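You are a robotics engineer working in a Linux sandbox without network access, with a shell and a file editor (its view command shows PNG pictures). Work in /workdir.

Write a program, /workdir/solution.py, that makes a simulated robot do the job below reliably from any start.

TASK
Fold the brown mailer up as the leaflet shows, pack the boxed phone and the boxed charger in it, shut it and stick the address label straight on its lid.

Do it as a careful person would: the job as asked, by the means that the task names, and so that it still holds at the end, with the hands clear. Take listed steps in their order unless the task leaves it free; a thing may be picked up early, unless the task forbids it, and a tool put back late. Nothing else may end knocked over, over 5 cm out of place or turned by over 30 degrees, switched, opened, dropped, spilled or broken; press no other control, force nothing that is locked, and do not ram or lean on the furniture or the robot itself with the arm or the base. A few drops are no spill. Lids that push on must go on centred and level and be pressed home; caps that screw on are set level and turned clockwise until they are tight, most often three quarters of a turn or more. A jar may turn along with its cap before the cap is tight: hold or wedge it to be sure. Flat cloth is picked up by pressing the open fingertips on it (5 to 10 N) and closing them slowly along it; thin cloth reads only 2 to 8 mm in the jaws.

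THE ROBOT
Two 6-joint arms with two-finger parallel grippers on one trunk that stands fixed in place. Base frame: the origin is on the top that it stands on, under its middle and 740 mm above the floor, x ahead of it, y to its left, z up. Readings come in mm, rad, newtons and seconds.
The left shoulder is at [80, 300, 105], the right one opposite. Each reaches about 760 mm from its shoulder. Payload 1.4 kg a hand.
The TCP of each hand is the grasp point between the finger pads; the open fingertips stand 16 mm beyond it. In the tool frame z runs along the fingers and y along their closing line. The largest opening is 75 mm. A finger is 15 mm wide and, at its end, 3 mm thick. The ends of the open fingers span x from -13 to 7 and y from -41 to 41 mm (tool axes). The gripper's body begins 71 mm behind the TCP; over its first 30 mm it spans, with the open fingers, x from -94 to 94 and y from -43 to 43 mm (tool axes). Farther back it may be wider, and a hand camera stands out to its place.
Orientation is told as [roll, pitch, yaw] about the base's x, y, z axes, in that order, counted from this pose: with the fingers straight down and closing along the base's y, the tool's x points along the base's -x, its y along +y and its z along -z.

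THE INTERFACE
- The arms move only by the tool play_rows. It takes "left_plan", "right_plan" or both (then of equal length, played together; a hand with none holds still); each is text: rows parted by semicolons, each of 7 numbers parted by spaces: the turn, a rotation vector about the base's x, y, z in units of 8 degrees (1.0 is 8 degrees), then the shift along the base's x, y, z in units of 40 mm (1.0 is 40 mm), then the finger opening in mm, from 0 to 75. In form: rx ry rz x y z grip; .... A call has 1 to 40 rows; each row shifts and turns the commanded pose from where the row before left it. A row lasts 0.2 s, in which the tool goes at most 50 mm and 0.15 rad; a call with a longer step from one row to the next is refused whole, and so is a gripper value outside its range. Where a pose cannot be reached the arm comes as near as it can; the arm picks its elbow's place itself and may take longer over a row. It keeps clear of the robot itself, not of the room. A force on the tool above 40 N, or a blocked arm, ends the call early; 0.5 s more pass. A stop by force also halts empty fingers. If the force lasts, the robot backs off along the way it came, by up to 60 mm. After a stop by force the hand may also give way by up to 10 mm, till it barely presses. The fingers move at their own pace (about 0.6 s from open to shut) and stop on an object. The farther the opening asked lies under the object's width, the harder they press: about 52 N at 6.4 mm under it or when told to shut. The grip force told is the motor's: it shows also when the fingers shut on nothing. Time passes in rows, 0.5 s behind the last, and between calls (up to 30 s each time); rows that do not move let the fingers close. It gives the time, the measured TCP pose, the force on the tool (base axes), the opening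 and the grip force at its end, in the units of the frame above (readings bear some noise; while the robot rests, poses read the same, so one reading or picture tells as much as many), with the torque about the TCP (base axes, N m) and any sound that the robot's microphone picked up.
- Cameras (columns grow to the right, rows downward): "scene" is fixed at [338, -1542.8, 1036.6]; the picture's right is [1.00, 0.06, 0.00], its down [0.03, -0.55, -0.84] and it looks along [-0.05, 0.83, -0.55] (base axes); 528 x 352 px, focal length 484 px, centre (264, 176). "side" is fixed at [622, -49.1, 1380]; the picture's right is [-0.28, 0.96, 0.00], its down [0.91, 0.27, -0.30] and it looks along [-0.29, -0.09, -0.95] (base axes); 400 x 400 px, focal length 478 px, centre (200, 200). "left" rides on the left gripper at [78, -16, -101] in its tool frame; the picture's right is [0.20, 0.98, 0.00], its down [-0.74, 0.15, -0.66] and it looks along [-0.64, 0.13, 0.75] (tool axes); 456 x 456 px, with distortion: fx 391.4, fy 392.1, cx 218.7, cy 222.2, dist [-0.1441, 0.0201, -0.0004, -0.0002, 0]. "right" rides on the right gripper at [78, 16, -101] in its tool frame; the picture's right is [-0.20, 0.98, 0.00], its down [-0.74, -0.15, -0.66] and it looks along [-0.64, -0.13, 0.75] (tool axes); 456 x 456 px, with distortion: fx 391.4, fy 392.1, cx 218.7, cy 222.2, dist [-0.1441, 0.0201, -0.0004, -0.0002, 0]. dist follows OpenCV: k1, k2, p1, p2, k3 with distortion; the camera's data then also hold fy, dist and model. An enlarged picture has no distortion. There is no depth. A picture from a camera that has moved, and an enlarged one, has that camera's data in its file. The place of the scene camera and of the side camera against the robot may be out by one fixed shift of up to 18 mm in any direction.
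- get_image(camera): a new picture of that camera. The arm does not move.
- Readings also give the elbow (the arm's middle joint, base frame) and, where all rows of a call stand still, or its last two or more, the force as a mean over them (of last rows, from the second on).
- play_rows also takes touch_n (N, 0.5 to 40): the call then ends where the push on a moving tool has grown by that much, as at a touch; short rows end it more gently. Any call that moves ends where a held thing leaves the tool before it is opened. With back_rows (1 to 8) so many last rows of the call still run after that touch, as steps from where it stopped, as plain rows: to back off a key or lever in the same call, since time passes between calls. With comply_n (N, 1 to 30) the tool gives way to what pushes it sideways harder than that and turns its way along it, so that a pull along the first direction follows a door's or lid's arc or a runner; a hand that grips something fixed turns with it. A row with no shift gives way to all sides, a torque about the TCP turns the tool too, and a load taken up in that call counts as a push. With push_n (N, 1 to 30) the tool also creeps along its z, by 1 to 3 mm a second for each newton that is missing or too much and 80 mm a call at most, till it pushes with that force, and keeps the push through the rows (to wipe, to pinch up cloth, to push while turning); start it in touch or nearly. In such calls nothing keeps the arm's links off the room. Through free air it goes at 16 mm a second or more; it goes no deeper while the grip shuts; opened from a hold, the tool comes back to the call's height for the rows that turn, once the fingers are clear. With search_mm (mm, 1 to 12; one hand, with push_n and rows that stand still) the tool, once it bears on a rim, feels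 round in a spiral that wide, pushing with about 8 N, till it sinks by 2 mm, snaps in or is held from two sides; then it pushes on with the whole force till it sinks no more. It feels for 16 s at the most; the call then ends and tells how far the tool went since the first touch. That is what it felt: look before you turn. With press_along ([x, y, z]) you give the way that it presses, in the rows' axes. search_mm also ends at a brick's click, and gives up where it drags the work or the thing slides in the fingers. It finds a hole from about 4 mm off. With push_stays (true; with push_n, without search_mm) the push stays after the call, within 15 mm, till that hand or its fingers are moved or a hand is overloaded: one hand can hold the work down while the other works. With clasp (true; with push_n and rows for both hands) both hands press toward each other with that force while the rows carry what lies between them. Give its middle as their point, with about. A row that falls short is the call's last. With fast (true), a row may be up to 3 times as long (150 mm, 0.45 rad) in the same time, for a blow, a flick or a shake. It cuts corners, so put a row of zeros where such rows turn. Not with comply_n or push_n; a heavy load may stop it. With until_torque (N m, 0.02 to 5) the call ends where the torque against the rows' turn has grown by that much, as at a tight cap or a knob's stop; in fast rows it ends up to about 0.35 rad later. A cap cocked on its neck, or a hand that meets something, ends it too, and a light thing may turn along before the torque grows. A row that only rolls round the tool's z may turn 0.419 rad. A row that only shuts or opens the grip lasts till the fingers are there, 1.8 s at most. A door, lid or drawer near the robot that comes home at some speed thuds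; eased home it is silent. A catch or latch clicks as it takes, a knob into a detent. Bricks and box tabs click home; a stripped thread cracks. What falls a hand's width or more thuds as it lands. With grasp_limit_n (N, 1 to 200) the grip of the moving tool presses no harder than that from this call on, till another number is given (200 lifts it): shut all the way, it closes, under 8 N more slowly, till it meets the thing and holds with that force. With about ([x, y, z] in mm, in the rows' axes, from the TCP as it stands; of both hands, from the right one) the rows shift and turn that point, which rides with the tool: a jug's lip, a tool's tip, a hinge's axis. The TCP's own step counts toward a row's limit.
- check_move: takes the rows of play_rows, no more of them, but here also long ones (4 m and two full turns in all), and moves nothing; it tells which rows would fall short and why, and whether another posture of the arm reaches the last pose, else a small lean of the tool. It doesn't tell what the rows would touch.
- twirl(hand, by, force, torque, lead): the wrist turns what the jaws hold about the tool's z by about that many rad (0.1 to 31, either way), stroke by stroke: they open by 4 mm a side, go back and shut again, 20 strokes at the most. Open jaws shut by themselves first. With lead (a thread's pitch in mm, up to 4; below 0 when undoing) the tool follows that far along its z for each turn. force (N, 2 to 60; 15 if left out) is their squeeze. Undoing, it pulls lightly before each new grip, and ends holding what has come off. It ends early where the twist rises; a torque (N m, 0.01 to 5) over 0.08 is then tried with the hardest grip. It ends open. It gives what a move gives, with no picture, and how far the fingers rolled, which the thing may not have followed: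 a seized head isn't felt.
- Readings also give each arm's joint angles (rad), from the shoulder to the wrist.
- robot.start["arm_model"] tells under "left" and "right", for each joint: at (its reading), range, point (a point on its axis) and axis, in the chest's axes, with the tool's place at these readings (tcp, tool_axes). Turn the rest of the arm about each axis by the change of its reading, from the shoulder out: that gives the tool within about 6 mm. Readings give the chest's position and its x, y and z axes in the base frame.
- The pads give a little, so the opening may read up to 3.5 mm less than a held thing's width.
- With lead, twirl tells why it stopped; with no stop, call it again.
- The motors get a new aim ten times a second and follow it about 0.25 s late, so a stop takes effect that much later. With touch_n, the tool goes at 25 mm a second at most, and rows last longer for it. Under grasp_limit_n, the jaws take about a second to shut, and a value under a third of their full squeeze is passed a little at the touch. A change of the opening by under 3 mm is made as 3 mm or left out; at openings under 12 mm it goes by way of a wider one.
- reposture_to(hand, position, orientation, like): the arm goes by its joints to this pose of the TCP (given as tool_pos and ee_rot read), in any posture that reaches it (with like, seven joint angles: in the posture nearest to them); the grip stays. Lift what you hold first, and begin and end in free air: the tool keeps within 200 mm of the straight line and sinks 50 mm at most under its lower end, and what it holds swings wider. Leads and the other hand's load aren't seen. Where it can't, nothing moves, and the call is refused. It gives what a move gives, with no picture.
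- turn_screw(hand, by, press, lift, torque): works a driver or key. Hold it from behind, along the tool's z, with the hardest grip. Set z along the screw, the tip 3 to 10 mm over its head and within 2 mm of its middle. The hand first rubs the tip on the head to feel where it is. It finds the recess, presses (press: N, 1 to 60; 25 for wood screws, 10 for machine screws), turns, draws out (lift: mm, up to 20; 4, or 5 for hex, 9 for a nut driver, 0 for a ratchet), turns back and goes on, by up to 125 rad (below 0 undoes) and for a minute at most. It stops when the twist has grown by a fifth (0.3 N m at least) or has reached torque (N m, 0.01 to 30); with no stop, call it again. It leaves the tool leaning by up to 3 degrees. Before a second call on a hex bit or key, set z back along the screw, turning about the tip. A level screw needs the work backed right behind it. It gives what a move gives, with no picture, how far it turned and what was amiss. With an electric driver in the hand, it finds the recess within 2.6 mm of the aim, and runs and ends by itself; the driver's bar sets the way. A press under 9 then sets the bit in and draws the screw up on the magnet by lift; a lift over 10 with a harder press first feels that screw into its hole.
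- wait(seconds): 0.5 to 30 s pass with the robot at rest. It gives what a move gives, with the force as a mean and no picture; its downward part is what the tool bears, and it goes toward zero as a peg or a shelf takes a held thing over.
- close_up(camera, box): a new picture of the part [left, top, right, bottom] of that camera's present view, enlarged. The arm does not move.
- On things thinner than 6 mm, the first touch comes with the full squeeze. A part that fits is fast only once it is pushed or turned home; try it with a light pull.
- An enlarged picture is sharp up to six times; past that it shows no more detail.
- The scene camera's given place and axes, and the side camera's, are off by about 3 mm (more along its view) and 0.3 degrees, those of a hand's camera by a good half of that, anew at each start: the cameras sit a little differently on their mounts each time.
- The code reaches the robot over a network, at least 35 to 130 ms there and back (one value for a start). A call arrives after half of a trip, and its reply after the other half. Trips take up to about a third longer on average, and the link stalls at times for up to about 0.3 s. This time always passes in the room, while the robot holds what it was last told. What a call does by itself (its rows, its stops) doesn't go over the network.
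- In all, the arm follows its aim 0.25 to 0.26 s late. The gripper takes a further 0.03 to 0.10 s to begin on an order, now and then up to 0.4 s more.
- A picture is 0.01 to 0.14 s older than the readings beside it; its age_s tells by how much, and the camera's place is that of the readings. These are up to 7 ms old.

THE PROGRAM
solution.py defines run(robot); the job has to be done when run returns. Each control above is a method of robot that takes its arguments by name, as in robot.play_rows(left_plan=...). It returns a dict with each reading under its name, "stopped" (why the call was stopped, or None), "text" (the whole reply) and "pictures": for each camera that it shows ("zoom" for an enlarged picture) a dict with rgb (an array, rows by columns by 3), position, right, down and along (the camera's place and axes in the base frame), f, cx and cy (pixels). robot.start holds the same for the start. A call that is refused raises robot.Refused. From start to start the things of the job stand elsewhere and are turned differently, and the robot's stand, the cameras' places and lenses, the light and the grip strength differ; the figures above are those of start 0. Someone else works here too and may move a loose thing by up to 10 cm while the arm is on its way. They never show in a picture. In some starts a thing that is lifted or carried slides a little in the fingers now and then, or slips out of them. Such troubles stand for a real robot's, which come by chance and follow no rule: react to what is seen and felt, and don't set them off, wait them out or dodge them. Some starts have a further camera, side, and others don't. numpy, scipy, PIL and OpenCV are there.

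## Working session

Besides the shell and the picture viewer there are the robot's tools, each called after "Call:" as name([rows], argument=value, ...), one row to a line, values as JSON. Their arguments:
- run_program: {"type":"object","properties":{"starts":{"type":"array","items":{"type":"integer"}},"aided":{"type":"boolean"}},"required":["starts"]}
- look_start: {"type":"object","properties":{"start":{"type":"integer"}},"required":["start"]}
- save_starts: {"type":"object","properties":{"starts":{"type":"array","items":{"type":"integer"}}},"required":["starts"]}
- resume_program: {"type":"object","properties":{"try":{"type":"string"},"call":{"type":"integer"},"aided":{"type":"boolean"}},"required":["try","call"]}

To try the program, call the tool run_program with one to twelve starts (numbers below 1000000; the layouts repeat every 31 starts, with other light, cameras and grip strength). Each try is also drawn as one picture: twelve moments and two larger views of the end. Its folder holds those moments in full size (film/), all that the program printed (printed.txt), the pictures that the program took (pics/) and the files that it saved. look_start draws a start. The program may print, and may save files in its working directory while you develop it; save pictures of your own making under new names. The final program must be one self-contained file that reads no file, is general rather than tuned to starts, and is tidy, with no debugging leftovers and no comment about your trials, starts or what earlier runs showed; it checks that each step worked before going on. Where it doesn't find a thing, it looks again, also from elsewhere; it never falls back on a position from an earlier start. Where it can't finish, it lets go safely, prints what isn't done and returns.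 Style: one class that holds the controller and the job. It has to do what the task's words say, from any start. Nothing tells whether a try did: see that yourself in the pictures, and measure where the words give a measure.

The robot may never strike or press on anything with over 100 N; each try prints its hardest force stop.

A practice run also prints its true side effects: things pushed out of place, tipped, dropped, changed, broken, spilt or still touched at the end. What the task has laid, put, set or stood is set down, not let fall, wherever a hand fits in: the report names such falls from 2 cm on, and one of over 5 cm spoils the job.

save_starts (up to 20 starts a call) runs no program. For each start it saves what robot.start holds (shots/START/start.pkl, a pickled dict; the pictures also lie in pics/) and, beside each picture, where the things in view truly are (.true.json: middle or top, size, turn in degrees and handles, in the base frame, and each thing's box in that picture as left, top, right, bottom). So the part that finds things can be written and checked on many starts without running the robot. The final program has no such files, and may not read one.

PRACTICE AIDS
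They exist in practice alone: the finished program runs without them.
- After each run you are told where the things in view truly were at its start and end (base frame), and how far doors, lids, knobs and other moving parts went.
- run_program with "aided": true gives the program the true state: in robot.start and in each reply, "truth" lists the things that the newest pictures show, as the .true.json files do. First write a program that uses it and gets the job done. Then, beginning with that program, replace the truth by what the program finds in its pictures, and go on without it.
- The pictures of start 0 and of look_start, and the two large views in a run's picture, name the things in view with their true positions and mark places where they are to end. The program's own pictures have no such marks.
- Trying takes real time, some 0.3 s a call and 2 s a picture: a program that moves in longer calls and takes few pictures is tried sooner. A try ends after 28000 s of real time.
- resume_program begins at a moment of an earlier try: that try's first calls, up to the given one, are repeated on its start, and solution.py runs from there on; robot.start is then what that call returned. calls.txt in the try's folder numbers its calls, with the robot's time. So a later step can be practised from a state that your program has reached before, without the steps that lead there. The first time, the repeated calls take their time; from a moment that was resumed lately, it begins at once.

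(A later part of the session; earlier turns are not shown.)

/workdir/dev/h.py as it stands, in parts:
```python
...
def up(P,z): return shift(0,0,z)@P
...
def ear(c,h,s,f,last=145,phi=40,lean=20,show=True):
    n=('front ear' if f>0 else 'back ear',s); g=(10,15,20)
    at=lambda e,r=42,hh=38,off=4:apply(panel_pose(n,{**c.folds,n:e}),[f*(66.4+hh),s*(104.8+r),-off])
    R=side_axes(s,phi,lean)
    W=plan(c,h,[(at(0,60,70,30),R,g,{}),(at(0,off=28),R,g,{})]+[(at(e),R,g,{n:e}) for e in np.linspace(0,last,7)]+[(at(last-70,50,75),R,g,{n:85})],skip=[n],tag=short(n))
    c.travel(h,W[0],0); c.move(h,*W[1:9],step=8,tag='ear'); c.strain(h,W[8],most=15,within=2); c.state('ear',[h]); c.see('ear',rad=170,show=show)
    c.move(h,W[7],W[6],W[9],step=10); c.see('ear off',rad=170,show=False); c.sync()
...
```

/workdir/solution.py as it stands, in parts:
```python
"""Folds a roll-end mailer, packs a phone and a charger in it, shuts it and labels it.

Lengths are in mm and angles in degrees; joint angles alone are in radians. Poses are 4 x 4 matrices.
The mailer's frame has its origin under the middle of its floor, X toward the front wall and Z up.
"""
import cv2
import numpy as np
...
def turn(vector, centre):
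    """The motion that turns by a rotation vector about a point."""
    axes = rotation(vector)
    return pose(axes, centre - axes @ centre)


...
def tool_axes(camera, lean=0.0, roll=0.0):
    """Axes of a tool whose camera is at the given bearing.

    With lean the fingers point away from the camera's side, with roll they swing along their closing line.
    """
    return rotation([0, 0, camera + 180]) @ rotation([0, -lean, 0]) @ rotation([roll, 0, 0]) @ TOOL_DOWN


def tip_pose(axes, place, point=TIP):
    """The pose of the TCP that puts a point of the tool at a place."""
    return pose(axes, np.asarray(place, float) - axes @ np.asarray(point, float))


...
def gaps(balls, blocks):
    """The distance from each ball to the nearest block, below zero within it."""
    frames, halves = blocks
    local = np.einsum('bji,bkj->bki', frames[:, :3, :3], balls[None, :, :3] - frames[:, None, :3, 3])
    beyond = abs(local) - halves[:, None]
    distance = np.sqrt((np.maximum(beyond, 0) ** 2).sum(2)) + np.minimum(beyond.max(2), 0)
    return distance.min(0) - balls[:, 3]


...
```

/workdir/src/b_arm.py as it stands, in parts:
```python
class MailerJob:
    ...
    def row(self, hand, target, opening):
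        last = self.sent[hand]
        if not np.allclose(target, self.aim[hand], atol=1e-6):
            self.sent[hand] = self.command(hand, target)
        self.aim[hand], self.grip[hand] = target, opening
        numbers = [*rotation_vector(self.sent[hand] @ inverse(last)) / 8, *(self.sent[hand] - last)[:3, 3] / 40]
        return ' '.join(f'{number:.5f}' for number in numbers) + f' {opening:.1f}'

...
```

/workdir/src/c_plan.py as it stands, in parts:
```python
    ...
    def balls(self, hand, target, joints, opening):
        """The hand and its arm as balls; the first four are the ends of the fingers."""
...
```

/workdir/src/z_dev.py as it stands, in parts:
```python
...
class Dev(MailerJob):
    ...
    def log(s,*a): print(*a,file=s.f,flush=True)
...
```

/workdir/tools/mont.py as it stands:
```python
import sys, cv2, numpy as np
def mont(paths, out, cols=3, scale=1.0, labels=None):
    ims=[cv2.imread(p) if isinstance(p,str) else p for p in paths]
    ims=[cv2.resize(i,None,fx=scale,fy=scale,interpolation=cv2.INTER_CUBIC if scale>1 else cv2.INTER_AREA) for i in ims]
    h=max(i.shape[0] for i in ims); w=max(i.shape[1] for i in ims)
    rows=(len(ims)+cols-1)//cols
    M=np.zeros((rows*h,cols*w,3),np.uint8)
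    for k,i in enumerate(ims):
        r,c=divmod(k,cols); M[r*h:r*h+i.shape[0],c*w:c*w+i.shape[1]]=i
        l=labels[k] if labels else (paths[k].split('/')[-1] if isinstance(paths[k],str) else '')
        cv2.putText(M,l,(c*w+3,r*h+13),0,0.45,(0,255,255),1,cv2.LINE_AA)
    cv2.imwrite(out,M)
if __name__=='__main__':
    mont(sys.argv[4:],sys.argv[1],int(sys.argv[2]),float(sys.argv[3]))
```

View /workdir/view/a.png

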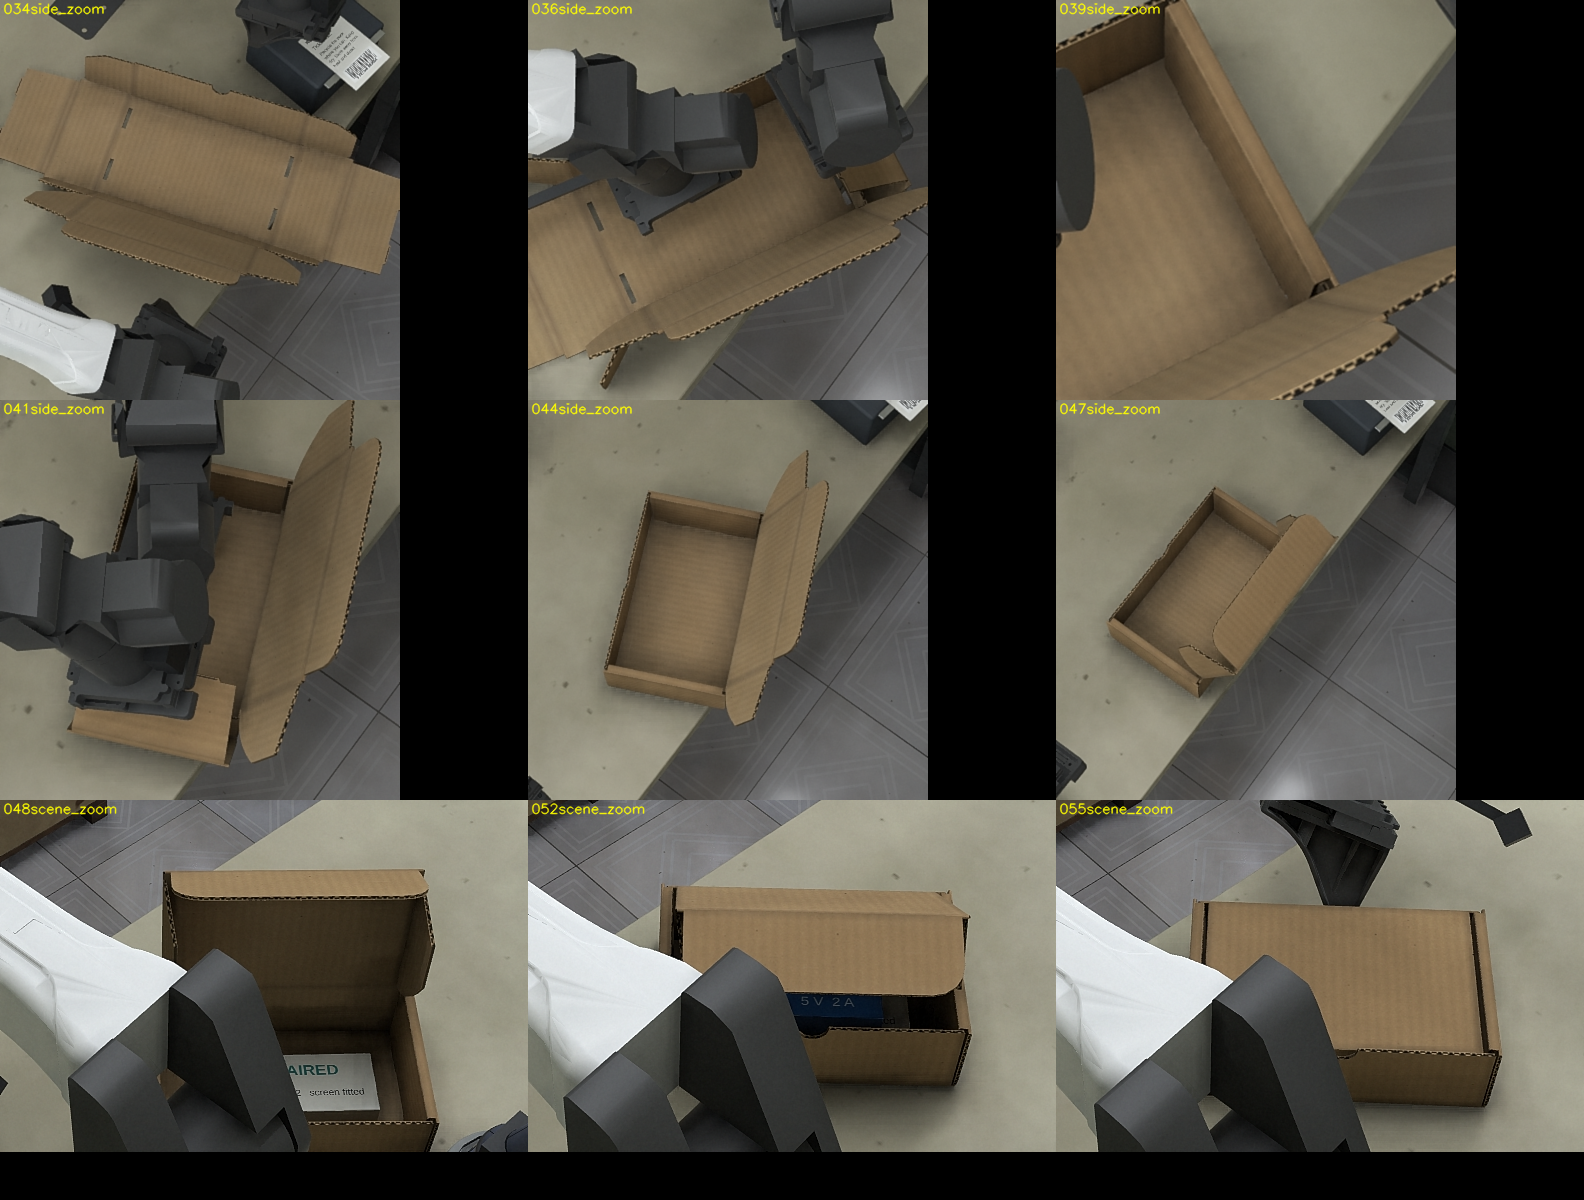

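```bash
cd /workdir && mkdir -p old/src1 && cp src/* old/src1/ && cp dev/h.py old/src1/ && cat > src/a_head.py <<'E'
"""Folds a roll-end mailer, packs a phone and a charger in it, shuts it and labels it.

Lengths are in mm and angles in degrees; joint angles alone are in radians. Poses are 4 x 4 matrices, and most
functions also take arrays of them. The mailer's frame has its origin under the middle of its floor, X toward the
front wall and Z up. A side of the mailer is named by the sign of its Y.
"""
from itertools import product
from types import SimpleNamespace as Record

import cv2
import numpy as np
from scipy.ndimage import map_coordinates
from scipy.sparse import csr_matrix
from scipy.sparse.csgraph import dijkstra
from scipy.spatial.transform import Rotation

HANDS = ('left', 'right')
OTHER = {'left': 'right', 'right': 'left'}
OUTWARD = {'left': 1, 'right': -1}
SIDES = (1, -1)
JOINTS = [0, 1, 3, 4, 5, 6]
TOOL_DOWN = np.diag([-1.0, 1.0, -1.0])
WORLD = np.eye(4)
TIP = np.array([-3.0, 0.0, 16.0])
SAG_PER_NM = np.array([0.0, 0.14, 0.14, 0.55, 0.55, 0.0])
GIVE_PER_N = 0.3

# The hand as balls (x, y, z, radius) in the tool's frame: one shut finger, from its tip back, and the rest.
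FINGER = np.array([(1, 2, 12, 4), (-2, 3, -2, 7), (0, 6, -18, 8), (-24, 5, -18, 6), (-2, 10, -36, 10),
                   (-24, 10, -36, 10), (-44, 8, -36, 8), (-6, 14, -58, 13), (-32, 14, -58, 13), (-58, 14, -60, 13),
                   (-84, 14, -64, 12)], float)
PALM = np.array([(x, y, -83, 13) for x in (-5, -44, -83) for y in (-31, 0, 31)]
                + [(-44, 0, z, 30) for z in (-115, -145, -175)]
                + [(-82, 0, -110, 16), (15, 0, -120, 8), (45, 0, -118, 10)], float)
HAND_CAMERA = (83.0, 16.0, -112.0, 18.0)

SIZES = {'phone': (135.0, 56.0, 18.0), 'charger': (80.0, 46.0, 20.0), 'feeder': (118.0, 120.0, 75.0),
         'label': (90.0, 60.0, 75.0)}
LABEL_ON_FEEDER = 38.0

CARD = 3.0
# Each panel: parent, a point of its crease, the axis that folds it inward, and its outline in the flat blank.
PANELS = {
    'floor': (None, None, None, [(66.4, 108.2), (-66.4, 108.2), (-66.4, -108.2), (66.4, -108.2)]),
    'front': ('floor', (66.4, 0), (0, -1), [(66.4, -105), (129.3, -105), (129.3, -11), (119, -4), (119, 4),
                                            (129.3, 11), (129.3, 105), (66.4, 105)]),
    'back': ('floor', (-66.4, 0), (0, 1), [(-66.4, 105), (-129.3, 105), (-129.3, -105), (-66.4, -105)]),
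    'lid': ('back', (-129.3, 0), (0, 1), [(-129.3, 97), (-259, 97), (-259, -97), (-129.3, -97)]),
    'flap': ('lid', (-259, 0), (0, 1), [(-259, 92.5), (-296, 92.5), (-310, 86), (-315.7, 72),
                                        (-315.7, -72), (-310, -86), (-296, -92.5), (-259, -92.5)]),
}
EAR = [(69.3, 104.8), (127, 104.8), (125, 141.7), (111.3, 167), (69.3, 167)]
for sign in SIDES:
    PANELS.update({(part, sign): (parent, (0, sign * crease), (sign, 0), [(x, sign * y) for x, y in outline][::sign])
                   for part, parent, crease, outline in (
        ('front ear', 'front', 104.8, EAR),
        ('back ear', 'back', 104.8, [(-x, y) for x, y in EAR[::-1]]),
        ('wing', 'lid', 96.4, [(-132.4, 96.4), (-134, 105), (-138, 114.6), (-146, 124), (-157, 133),
                               (-186, 150.7), (-233, 150.7), (-252, 96.4)]),
        ('outer', 'floor', 108.2, [(67.9, 108.2), (67.9, 171.2), (-67.9, 171.2), (-67.9, 108.2)]),
        ('rim', ('outer', sign), 171.2, [(63.6, 171.2), (63.6, 178), (-63.6, 178), (-63.6, 171.2)]),
        ('inner', ('rim', sign), 178.0, [(63.6, 178), (60.7, 238.5), (-60.7, 238.5), (-63.6, 178)]))})
HINGES = list(PANELS)[1:]


def vec(*values):
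    return np.stack(np.broadcast_arrays(*values), -1).astype(float)


def norm(vector):
    return np.linalg.norm(vector, axis=-1)


def unit(vector):
    return np.asarray(vector, float) / np.maximum(norm(vector), 1e-9)[..., None]


def sin(degrees):
    return np.sin(np.radians(degrees))


def cos(degrees):
    return np.cos(np.radians(degrees))


def wrap(degrees, period=360.0):
    return (degrees + period / 2) % period - period / 2


def bearing(vector):
    return np.degrees(np.arctan2(vector[..., 1], vector[..., 0]))


def short_of(values, least):
    return np.maximum(0, least - values)


def grid(*axes):
    """Every combination of the axes' values, one to a row."""
    return vec(*np.meshgrid(*axes, indexing='ij')).reshape(-1, len(axes))


def rotation(vector):
    """The rotation matrix of a rotation vector."""
    vector = np.radians(vector)
    return Rotation.from_rotvec(vector.reshape(-1, 3)).as_matrix().reshape(*vector.shape, 3)


def rotation_vector(matrix):
    axes = matrix[..., :3, :3]
    return np.degrees(Rotation.from_matrix(axes.reshape(-1, 3, 3)).as_rotvec()).reshape(axes.shape[:-1])


def pose(axes, place=(0, 0, 0)):
    matrix = np.zeros(np.broadcast_shapes(np.shape(axes)[:-2], np.shape(place)[:-1]) + (4, 4))
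    matrix[..., :3, :3], matrix[..., :3, 3], matrix[..., 3, 3] = axes, place, 1
    return matrix


def shift(offset):
    return pose(WORLD[:3, :3], offset)


def raised(matrix, height):
    return shift(vec(0, 0, height)) @ matrix


def rotate(matrix, vector):
    return (matrix[..., :3, :3] @ np.asarray(vector, float)[..., None])[..., 0]


def turn(vector, centre):
    """The motion that turns by a rotation vector about a point."""
    axes = rotation(vector)
    return pose(axes, centre - rotate(axes, centre))


def flat_pose(x, y, yaw):
    return pose(rotation(vec(0, 0, yaw)), vec(x, y, 0))


def yaw_of(matrix):
    return bearing(matrix[..., :2, 0])


def inverse(matrix):
    axes = np.swapaxes(matrix[..., :3, :3], -1, -2)
    return pose(axes, -rotate(axes, matrix[..., :3, 3]))


def apply(matrix, points):
    """Where each pose takes a point, or each of a row of points."""
    place = matrix[..., :3, 3] if np.ndim(points) == 1 else matrix[..., None, :3, 3]
    return np.asarray(points, float) @ np.swapaxes(matrix[..., :3, :3], -1, -2) + place


def between(first, last, part):
    part = np.asarray(part, float)[..., None]
    axes = rotation(part * rotation_vector(last @ inverse(first))) @ first[:3, :3]
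    return pose(axes, first[:3, 3] + part * (last - first)[:3, 3])


def tool_axes(camera, lean=0.0, roll=0.0):
    """Axes of a tool whose camera is at the given bearing.

    With lean the fingers point away from the camera's side, with roll they swing along their closing line.
    """
    return rotation(vec(0, 0, camera + 180)) @ rotation(vec(0, -lean, 0)) @ rotation(vec(roll, 0, 0)) @ TOOL_DOWN


def tip_pose(axes, place, point=TIP):
    """The pose of the TCP that puts a point of the tool at a place."""
    return pose(axes, place - rotate(axes, point))


def panel_poses(folds):
    """The motions that take the panels from the flat blank to their folded places."""
    creases, axes = (np.array([(*PANELS[name][k], z) for name in HINGES]) for k, z in ((1, CARD / 2), (2, 0)))
    poses = {'floor': WORLD}
    for name, fold in zip(HINGES, turn(axes * [[folds.get(name, 0.0)] for name in HINGES], creases)):
        poses[name] = poses[PANELS[name][0]] @ fold
    return poses


def block(frame, low, high):
    """An obstacle: the pose of a cuboid's middle, with its half sizes for a last row."""
    matrix = frame @ shift(np.add(low, high) / 2)
    matrix[3, :3] = np.subtract(high, low) / 2
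    return matrix


def gaps(balls, blocks):
    """The distance from each ball to the nearest block, below zero within it."""
    beyond = abs((balls[..., None, :, :3] - blocks[..., None, :3, 3]) @ blocks[..., :3, :3]) - blocks[..., 3:, :3]
    x, y, z = np.moveaxis(beyond, -1, 0)
    outside = np.sqrt(np.maximum(x, 0) ** 2 + np.maximum(y, 0) ** 2 + np.maximum(z, 0) ** 2)
    return (outside + np.minimum(np.maximum(np.maximum(x, y), z), 0)).min(-2) - balls[..., 3]


def apart(balls, others):
    """How far two sets of balls are from each other; the robot wants more room between the thick parts."""
    first, second = balls[..., :3], others[:, :3]
    squares = (first ** 2).sum(-1)[..., None] + (second ** 2).sum(-1) - 2 * first @ second.T
    radii = balls[..., 3:] + others[:, 3] + 22 * ((balls[..., 3:] > 15) & (others[:, 3] > 15))
    return (np.sqrt(np.maximum(squares, 0)) - radii).min((-1, -2))
E
python3 - <<'E'
import re
s=open('/workdir/src/a_head.py').read()
G={}; exec(s,G); np=G['np']
for k,v in G['PANELS'].items():
    o=np.array(v[3]); print(k, round(0.5*np.sum(o[:,0]*np.roll(o[:,1],-1)-o[:,1]*np.roll(o[:,0],-1))),end='; ')
E
cat > /tmp/col.py <<'E'
import pickle,json,numpy as np,cv2
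exec(open('/workdir/src/a_head.py').read())
np.set_printoptions(precision=2,suppress=True,linewidth=200)
def truth(s):
    th={}
    for c in ['scene','side','left','right']:
        for t in json.load(open(f'/workdir/shots/{s}/pics/000_{c}.true.json'))['things']: th[t['name']]=t
    return th
def proj(p,X):
    Y=(np.asarray(X,float)-p['position'])@np.array([p['right'],p['down'],p['along']]).T
    return p['f']*Y[:,:2]/Y[:,2:]+[p['cx'],p['cy']]
ims=[]
out={}
for s in range(31):
    st=pickle.load(open(f'/workdir/shots/{s}/start.pkl','rb')); th=truth(s)
    for c in('side','scene'):
        p=st['pictures'][c]; L=np.log(p['rgb'].astype(np.float32)+6)
        def med(X):
            uv=proj(p,X).round().astype(int); ok=(uv>=0).all(1)&(uv[:,0]<L.shape[1])&(uv[:,1]<L.shape[0])
            return L[uv[ok,1],uv[ok,0]]
        A=med(grid(np.arange(120,350,10),np.arange(-700,600,10),[0]))
        cd=A@[1.5,-1,-.5]; lum=A.mean(1)
        m=th['brown mailer']; card=np.median(med(apply(flat_pose(*m['centre'][:2],m['yaw']-90),grid(np.arange(-100,100,10),np.arange(-160,160,10),[3]))),0)
        T=np.median(A,0); T=np.median(A[norm(A-T)<np.percentile(norm(A-T),50)],0)
        f=lambda v:np.array([(v-T).mean(),(v-T)[0]-(v-T)[1],(v-T)[1]-(v-T)[2]])
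        out.setdefault('table',[]).append([T.mean(),T[0]-T[1],T[1]-T[2]]); out.setdefault('card',[]).append(f(card))
        for n,key,rx,ry,z in(('boxed charger','blue',(-30,30),(-15,15),20),('boxed phone','ph+',(48,60),(-15,15),18),('boxed phone','ph-',(-60,-48),(-15,15),18),('boxed phone','ph0',(-30,30),(-18,18),18),('label feeder','dark',(-45,45),(20,45),75),('address label','label',(-20,20),(-30,30),75)):
            if n in th:
                t=th[n]; v=med(apply(flat_pose(*t['centre'][:2],t['yaw']),grid(np.linspace(*rx,6),np.linspace(*ry,6),[z])))
                if len(v) and c=='side': out.setdefault(key,[]).append(f(np.median(v,0)))
for k,v in out.items(): print(k,len(v),np.percentile(v,[5,25,50,75,95],axis=0).T.round(2).tolist())
E
python3 /tmp/col.py
```

```text
floor 28738; front 13054; back 13209; lid 25162; flap 10245; ('front ear', 1) 3328; ('back ear', 1) 3328; ('wing', 1) 4983; ('outer', 1) 8555; ('rim', 1) 865; ('inner', 1) 7520; ('front ear', -1) 3328; ('back ear', -1) 3328; ('wing', -1) 4983; ('outer', -1) 8555; ('rim', -1) 865; ('inner', -1) 7520; table 62 [[4.73, 4.81, 4.88, 4.95, 5.07], [0.07, 0.12, 0.14, 0.17, 0.18], [0.17, 0.22, 0.25, 0.29, 0.32]]
card 62 [[-0.04, -0.02, -0.01, 0.01, 0.02], [0.01, 0.02, 0.03, 0.05, 0.07], [0.01, 0.03, 0.04, 0.05, 0.07]]
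blue 31 [[-0.11, 0.02, 0.1, 0.19, 0.6], [-0.54, -0.49, -0.45, -0.4, -0.12], [-0.64, -0.6, -0.57, -0.54, -0.22]]
ph+ 31 [[0.29, 0.56, 0.61, 0.64, 0.72], [-0.16, -0.15, -0.13, -0.11, -0.08], [-0.28, -0.23, -0.21, -0.19, -0.14]]
ph- 31 [[-0.25, -0.01, 0.09, 0.38, 0.61], [-0.69, -0.56, -0.45, -0.32, -0.21], [-0.26, -0.24, -0.21, -0.19, -0.16]]
ph0 31 [[0.5, 0.58, 0.61, 0.63, 0.7], [-0.18, -0.16, -0.14, -0.12, -0.11], [-0.27, -0.24, -0.21, -0.19, -0.16]]
dark 27 [[-0.72, -0.6, -0.57, -0.55, -0.52], [-0.19, -0.18, -0.16, -0.15, -0.14], [-0.31, -0.29, -0.28, -0.27, -0.25]]
label 31 [[0.36, 0.46, 0.53, 0.55, 0.58], [-0.14, -0.13, -0.12, -0.1, -0.09], [-0.23, -0.22, -0.21, -0.18, -0.17]]
```

```bash
cd /workdir && python3 - <<'E'
s=open('/tmp/col.py').read()
s=s.replace("A=med(grid(np.arange(120,350,10),np.arange(-700,600,10),[0]))","m=th['brown mailer']; X=grid(np.arange(120,350,10),np.arange(-700,600,10),[0]); Y=apply(inverse(flat_pose(*m['centre'][:2],m['yaw']-90)),X); A=med(X[(abs(Y[:,1])>245)]); Fl=med(grid(np.arange(480,560,10),np.arange(-200,200,10),[0]))")
s=s.replace("out.setdefault('card',[])","len(Fl) and out.setdefault('floor',[]).append(f(np.median(Fl,0))); out.setdefault('card',[])")
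s=s.replace("T=np.median(A[norm(A-T)<np.percentile(norm(A-T),50)],0)","T=np.median(A[norm(A-T)<np.percentile(norm(A-T),60)],0)")
open('/tmp/col.py','w').write(s)
E
python3 /tmp/col.py; python3 - <<'E'
import pickle,numpy as np,cv2,sys
sys.path.insert(0,'/workdir/tools')
from mont import mont
R=pickle.load(open('/workdir/runs/006_start13/rec.pkl','rb')); E=[e for e in R if e['cam'] in('left','right')]
mont([e['pic']['rgb'][:,:,::-1] for e in E[::6]],'/workdir/view/a.png',4,0.7)
E
```

```text
table 62 [[4.58, 4.78, 4.88, 4.98, 5.27], [-0.01, 0.03, 0.05, 0.08, 0.12], [0.07, 0.11, 0.15, 0.19, 0.23]]
floor 62 [[-1.25, -0.86, -0.3, -0.04, 0.06], [-0.12, -0.09, -0.02, -0.01, 0.02], [-0.15, -0.13, -0.11, -0.01, 0.04]]
card 62 [[-0.33, -0.07, -0.01, 0.05, 0.22], [0.08, 0.11, 0.12, 0.13, 0.15], [0.09, 0.11, 0.13, 0.15, 0.22]]
blue 31 [[-0.24, -0.03, 0.08, 0.19, 0.58], [-0.47, -0.44, -0.36, -0.31, -0.04], [-0.55, -0.52, -0.48, -0.43, -0.13]]
ph+ 31 [[0.2, 0.41, 0.55, 0.63, 0.7], [-0.1, -0.07, -0.05, -0.04, -0.01], [-0.17, -0.14, -0.12, -0.08, -0.04]]
ph- 31 [[-0.42, -0.07, 0.09, 0.4, 0.53], [-0.62, -0.48, -0.39, -0.25, -0.12], [-0.18, -0.15, -0.13, -0.1, -0.04]]
ph0 31 [[0.27, 0.49, 0.59, 0.65, 0.7], [-0.11, -0.08, -0.05, -0.04, -0.02], [-0.17, -0.15, -0.12, -0.1, -0.05]]
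dark 27 [[-0.91, -0.73, -0.61, -0.55, -0.51], [-0.1, -0.09, -0.08, -0.07, -0.06], [-0.21, -0.2, -0.19, -0.17, -0.12]]
label 31 [[0.18, 0.36, 0.49, 0.54, 0.6], [-0.07, -0.04, -0.04, -0.02, -0.01], [-0.15, -0.13, -0.12, -0.1, -0.03]]
```

View /workdir/view/a.png

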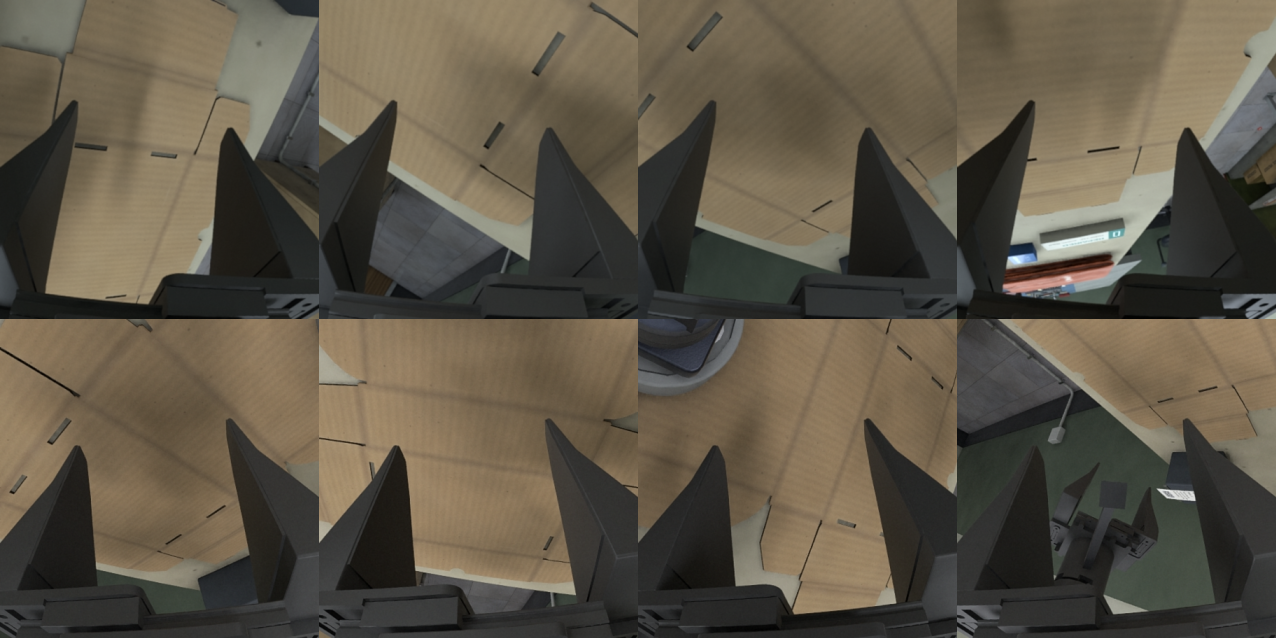

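```bash
cd /workdir && cat runs/0[2-5]*/log.txt | grep '>>' | sed 's/[-0-9.]\+/N/g' | sort | uniq -c | sort -rn | head -20 | cut -c1-260; python3 - <<'E'
import pickle
st=pickle.load(open('/workdir/shots/13/start.pkl','rb')); print([k for k in st]); print(st['arm_model']['right']['range'], st['arm_model']['right']['point'])
R=pickle.load(open('/workdir/runs/059_start13/rec.pkl','rb')) if 0 else None
E
ls -d runs/* | tail -2; cat $(ls -d runs/* | tail -1)/printed.txt | head; tail -5 $(ls -d runs/* | tail -1)/calls.txt | cut -c1-200
```

```text
     18    >> right hand out of reach, approached as far as the arm can: row N (row N: the arm would meet the other arm; short by N mm and N rad)
     11    >> stopped in row N (left hand): the held thing left the tool; the commanded pose is now the measured one
      9    >> left hand out of reach, approached as far as the arm can: row N (row N: joint N, N at its end (N is at the shoulder); short by N mm and N rad)
      8    >> left hand out of reach, approached as far as the arm can: row N (row N: joint N at its end (N is at the shoulder); short by N mm and N rad)
      6    >> stopped in row N (right hand): the force on the tool passed its limit at N N (the readings are from after the stop); the commanded pose is now the measured one
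      5    >> stopped in row N (left hand): the force on the tool passed its limit at N N (the readings are from after the stop); the commanded pose is now the measured one
      3    >> the right forearm leant on something, up to N N
      3    >> stopped in row N (right hand): the held thing left the tool; the commanded pose is now the measured one
      2    >> right hand out of reach, approached as far as the arm can: row N (row N: the arm is stretched; short by N mm and N rad)
      2    >> heard: click, click
      1    >> the left forearm leant on something, up to N N | stopped in row N (left hand): the arm was blocked; the commanded pose is now the measured one
      1    >> the left forearm leant on something, up to N N
      1    >> stopped in row N (left hand): the arm was blocked (arm near the other arm); the commanded pose is now the measured one
      1    >> right hand out of reach, approached as far as the arm can: row N (row N: the arm would meet the other arm; short by N mm and N rad) | the left forearm leant on something, up to N N
      1    >> right hand out of reach, approached as far as the arm can: row N (row N: the arm would meet the other arm; short by N mm and N rad) | stopped in row N (left hand): the arm was blocked (arm near the other arm); the commanded
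['stopped', 'text', 'time', 'left_tool_pos', 'left_ee_rot', 'left_wrist_force', 'left_moment', 'left_gripper_width', 'left_grip_force', 'left_joint angles', 'left_elbow', 'right_tool_pos', 'right_ee_rot', 'right_wrist_force', 'right_moment', 'right_gripper_width', 'right_grip_force', 'right_joint angles', 'right_elbow', 'chest position', 'chest axes', 'pictures', 'arm_model']
[[-2.58309, 3.01942], [-1.53589, 2.05949], [0.0, 0.0], [0.03491, 3.05433], [-1.53589, 1.53589], [0.03491, 3.10669], [-2.05949, 2.05949]] [[60.0, -300.0, -40.9], [80.0, -299.9, 0.0], [80.0, -299.9, 0.0], [190.9, -299.4, 239.6], [441.7, -298.4, 266.3], [481.3, -298.3, 192.4], [441.8, -298.3, 157.0]]
runs/058_start13
runs/059_start13
526 873.4 s play_rows
527 873.4 s close_up
528 878.9 s play_rows
529 878.9 s close_up
530 880.0 s wait
```

```bash
cd /workdir && for r in 035 036 039 041 044 047 048 052 055; do echo "== $r"; awk '/^def exp\(c\)/{buf=""} {buf=buf"\n"$0} END{print buf}' runs/${r}_*/solution.py | grep -v '^STATE' | grep -v '^$' | cut -c1-330; done; grep -v "plan" runs/034*/log.txt | cut -c1-170 | head -50
```

```text
== 035
def exp(c):
    h='right'; c.anchor(h); c.nudge(h,c.box[:3,:3]@vec(-40,0,12),step=8); c.nudge(h,c.box[:3,:3]@vec(-50,0,0),step=8); rise(c,'left',80); c.see('off',show=False); c.sync()
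    hold(c,'left',(30,200),tool_axes(0,0,-8),20,0,give=(15,15,60))
    overfold(c,h,-1,0,lambda a:tool_axes(90,0,np.interp(a,[110,140],[56,42])))
    rise(c,'left',80); away(c,'left')
    carry2(c,'right',flat_pose(325,-70,155),60,1,28); c.see('S3',show=False); c.sync(); c.mark('S3')
    hold(c,'right',(-20,70),tool_axes(90,15,-8),20,0)
    overfold(c,'left',1,-50,lambda a:side_axes(-1,15,np.interp(a,[100,140],[45,35])))
    rise(c,'right',30); hold(c,'right',(20,45),tool_axes(90,15),22,0); c.see('held',show=False); c.sync(); c.mark('walls')
    ear(c,'left',-1,1); ear(c,'left',-1,-1); c.mark('ears')
== 036
def exp(c):
    h='right'; bear(c,h,-1,157); B=c.box[:3,:3]
    c.anchor(h); c.nudge(h,B@vec(-25,0,22),step=8); c.nudge(h,B@vec(-70,0,0),step=8); c.see('off',show=False); c.sync()
    H=tool_axes(90,0,60); g=(10,10,10); sk=['back','lid','flap',('wing',1),('wing',-1),('back ear',1),('back ear',-1)]
    W=plan(c,h,[(p,H,g,{}) for p in([-170,-30,80],[-130,-30,135],[-80,-30,155],[-25,-30,150])],skip=sk)
    c.move(h,*W,step=10,tag='lid'); c.see('lid'); c.take(c.robot.wait(seconds=3)); c.move(h,W[2],W[1],step=10); c.see('lid off',show=False)
    rise(c,'left',80); c.sync(); away(c,'left')
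    carry2(c,'right',flat_pose(325,-70,155),60,1,28); c.see('S3',show=False); c.sync(); c.mark('S3')
    hold(c,'right',(-20,35),tool_axes(90,15,0),20,0)
    overfold(c,'left',1,-10,lambda a:tool_axes(90,0,-52),158)
    rise(c,'right',30); hold(c,'right',(20,45),tool_axes(90,15),22,0); c.see('held',show=False); c.sync(); c.mark('walls')
    ear(c,'left',-1,1); ear(c,'left',-1,-1); c.mark('ears')
    side(c,'left',-1,X=-15,X2=15,lean=25)
== 039
def exp(c):
    h='left'; s=-1; c.sync()
    sk=[(n,s) for n in('outer','rim','inner','front ear','back ear')]
    def at(Y,z,w): return c.reach(h,apply(c.box,[15,s*Y,z]),c.box[:3,:3]@side_axes(s,0,25),(0,12,0),c.surroundings(skip=sk),opening=w,margin=0)[0]
    def fine(tag): c.zoom('side',apply(c.box,(0,s*100,20)),90); c.log(tag,c.opening(h),[c.truth['left '+k]['now'] for k in('outer wall','wall top','inner wall')])
    c.move(h,at(105,85,30),grip=30); c.move(h,at(105,34,30),step=8)
    for g in(4,10):
        c.move(h,grip=0,rest=6,grasp_limit_n=g); fine('squeeze')
        for k in range(3): c.nudge(h,[0,0,-6],step=2,tag='down'); fine('down')
        c.move(h,grip=20); fine('open'); c.move(h,at(105,34,30),step=8)
    c.move(h,grip=30,grasp_limit_n=200); rise(c,h,70); c.nudge(h,c.box[:3,:3]@vec(0,-100,0)); c.see('off',rad=80,c=(0,s*100,20)); c.sync(); c.mark('side1')
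== 041
def exp(c):
    rise(c,'right',80); away(c,'right'); c.sync()
    carry2(c,'left',flat_pose(325,-10,205),-50,-1,28); c.see('S4',show=False); c.sync()
    hold(c,'left',(15,-40),tool_axes(-90,15),22,0); c.see('held',show=False); c.sync()
    ear(c,'right',1,1); ear(c,'right',1,-1); c.mark('ears2')
    side(c,'right',1); rise(c,'left',80); c.mark('side2')
== 044
def exp(c):
    h='right'; s=1; c.sync()
    sk=[(n,s) for n in('outer','rim','inner','front ear','back ear')]
    def at(Y,z,w): return c.reach(h,apply(c.box,[15,s*Y,z]),c.box[:3,:3]@side_axes(s,0,25),(0,12,0),c.surroundings(skip=sk),opening=w,margin=0)[0]
    def fine(tag): c.zoom('side',apply(c.box,(0,s*100,20)),90); c.log(tag,c.opening(h),[c.truth['right '+k]['now'] for k in('outer wall','wall top','inner wall')])
    c.move(h,at(105,85,30),grip=30); c.move(h,at(105,34,30),step=8)
    for g in(4,2,10):
        c.move(h,grip=0,rest=6,grasp_limit_n=g,tag='sq'); fine('squeeze')
        hit=False
        for k in range(3): c.nudge(h,[0,0,-6],step=2,tag='down'); hit|='click' in c.reading['text']; fine('down')
        c.move(h,grip=20); fine('open'); c.move(h,at(105,34,30),step=8)
        if hit: break
    c.move(h,grip=30,grasp_limit_n=200); rise(c,h,70); c.sync(); c.mark('side2')
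    away(c,'right'); away(c,'left'); c.see('done',rad=220,c=(-40,0,80)); c.mark('box')
== 047
def exp(c):
    c.see('s',c=(-60,0,130),show=False); c.sync()
    carry2(c,'left',flat_pose(315,0,180),-50,-1,28); c.see('S5',show=False); c.sync()
    hold(c,'right',(25,65),tool_axes(90,15),20,0)
    flap(c,'left',-1,t=65)
    c.mark('flap'); wing(c,'left',-1); rise(c,'right',80); away(c,'right'); c.sync()
    hold(c,'left',(25,-65),tool_axes(-90,15),20,0)
    wing(c,'right',1,secs2=0); rise(c,'left',80); away(c,'left'); c.see('end',c=(-60,0,130)); c.sync(); c.mark('wings')
== 048
def exp(c):
    c.sync(); things(c)
    carry2(c,'right',flat_pose(250,-10,137),40,1,20); c.see('S6',show=False); c.sync()
    pack(c,'phone',3); pack(c,'charger',21); away(c,'right'); c.see('packed',c=(-30,0,60)); c.mark('packed')
    shut(c,'left',-1); c.mark('shut')
== 052
def exp(c):
    c.see('s',show=False); c.sync(); lid_down(c,'right',1); c.mark('creased'); shut(c,'right',1); c.mark('shut')
== 055
def exp(c):
    c.see('s',show=False); c.sync()
    R=rotation([0,-35,0])@tool_axes(90,20); Y=0
    W=plan(c,'right',[([-100,Y,60],R,(12,20,20),{}),([-70,Y,36],R,(12,20,20),{})],skip=['back'],tag='stop')
    c.travel('right',W[0],0); c.move('right',W[1],step=5,tag='stop'); c.see('stop',c=(0,0,80),rad=170); c.sync()
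    shut(c,'left',-1,t=0,Y=0,F=120); c.mark('shut')
#4 10s drag l tip[29.9 -0.4  5.1] lag[10.  -1.7  1.9] rl2 F[-5.   1.3  8. ] w59.8
  T#6 drag [293.  15.   2.] 2 0 
#9 15s hold l tip[-40.7  55.4   4.7] lag[ 0.7 -0.4  2.3] rl0 F[-0.8  1.4 19.2] w0.0
#12 26s 145 r tip[ 43.1 -37.3  34.7] lag[-21.4  -7.7  -3.9] rl5 F[6.5 0.8 2.7] w0.0
  T#13 145 [288.  14.   2.] 0 0 front=127
   >> stopped in row 2 (right hand): the force on the tool passed its limit at 44 N (the readings are from after the stop); the commanded pose is now the measured one
#25 38s  est 23 r tip[71.8 -9.1  1.3] lag[-1.3  0.1 -5.5] rl1 F[ -1.4 -10.5  19.6] w0.0
  T#27 held [288.  13.   2.] 0 0 front=113 fe-=-1 fe+=-1
  T#31 off [281.  10.   2.] -4 0 front=79 fe-=-1 fe+=-1
  carry trouble [0, 0, 0]
  T#42 S2 [324. 101.   2.] 99 0 front=79 fe-=-1 fe+=-1
MARK S2 43
#47 78s hold l tip[28.8 11.   3.2] lag[-0.8 -1.   3.8] rl0 F[ 4.5  0.5 19.6] w0.0
#50 91s lid r tip[-71.3 -54.5 101.3] lag[ 1.3 -2.5  0.3] rl1 F[-2.4 -1.   0.4] w0.0
  T#51 lid [324. 101.   2.] 99 0 back=13 front=79 fe-=-1 lid=108 fe+=-1
#53 100s down r tip[-154.9  -80.2   -8.3] lag[-0.1 -1.8 -1.7] rl0 F[-0.9 -0.1  1.2] w0.0
  T#54 down [324. 101.   2.] 99 0 back=3 front=79 fe-=-1 lid=58 fe+=-1
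#55 102s under r tip[-114.9  -81.4  -12. ] lag[ 4.9 -0.6  2. ] rl1 F[-5.7 -0.7  0.8] w0.0
  T#56 under [324. 101.   2.] 99 0 back=3 front=79 fe-=-1 lid=58 fe+=-1
#57 107s 130 r tip[-41.5 -39.5  25.1] lag[17.   4.5 12.6] rl5 F[-13.1   0.9   1.5] w0.0
  T#58 130 [324. 103.   2.] 100 0 back=126 front=79 fe-=-1? lid=-30 fe+=-1
MARK 130 59
#60 109s bear r tip[-36.8 -38.8  19.3] lag[ -4.6  -0.7 -10.2] rl2 F[-14.7  -1.7  11. ] w0.0
  T#61 bear [324. 103.   2.] 100 0 back=137 front=79 be-=-4 fe-=-1? lid=-45 be+=-4 fe+=-1
#64 114s free r tip[-24.1 -34.6  22. ] lag[-17.3  -4.9 -12.9] rl5 F[-0.2  1.3  1.9] w0.0
  T#65 free [304. 144.   2.] 109 0 back=71 front=78 lid=-7 fe+=-1?
#66 116s  est 159 r tip[-22.8 -33.5  14.9] lag[-16.5  -6.1 -12.5] rl5 F[-0.2  0.   1.9] w0.0
  T#68 held [304. 145.   2.] 109 0 back=70 front=78 lid=-7 fe+=-1?
  T#71 off [304. 145.   2.] 109 0 back=64 front=78 lid=-7 fe+=-1
MARK back 72
```

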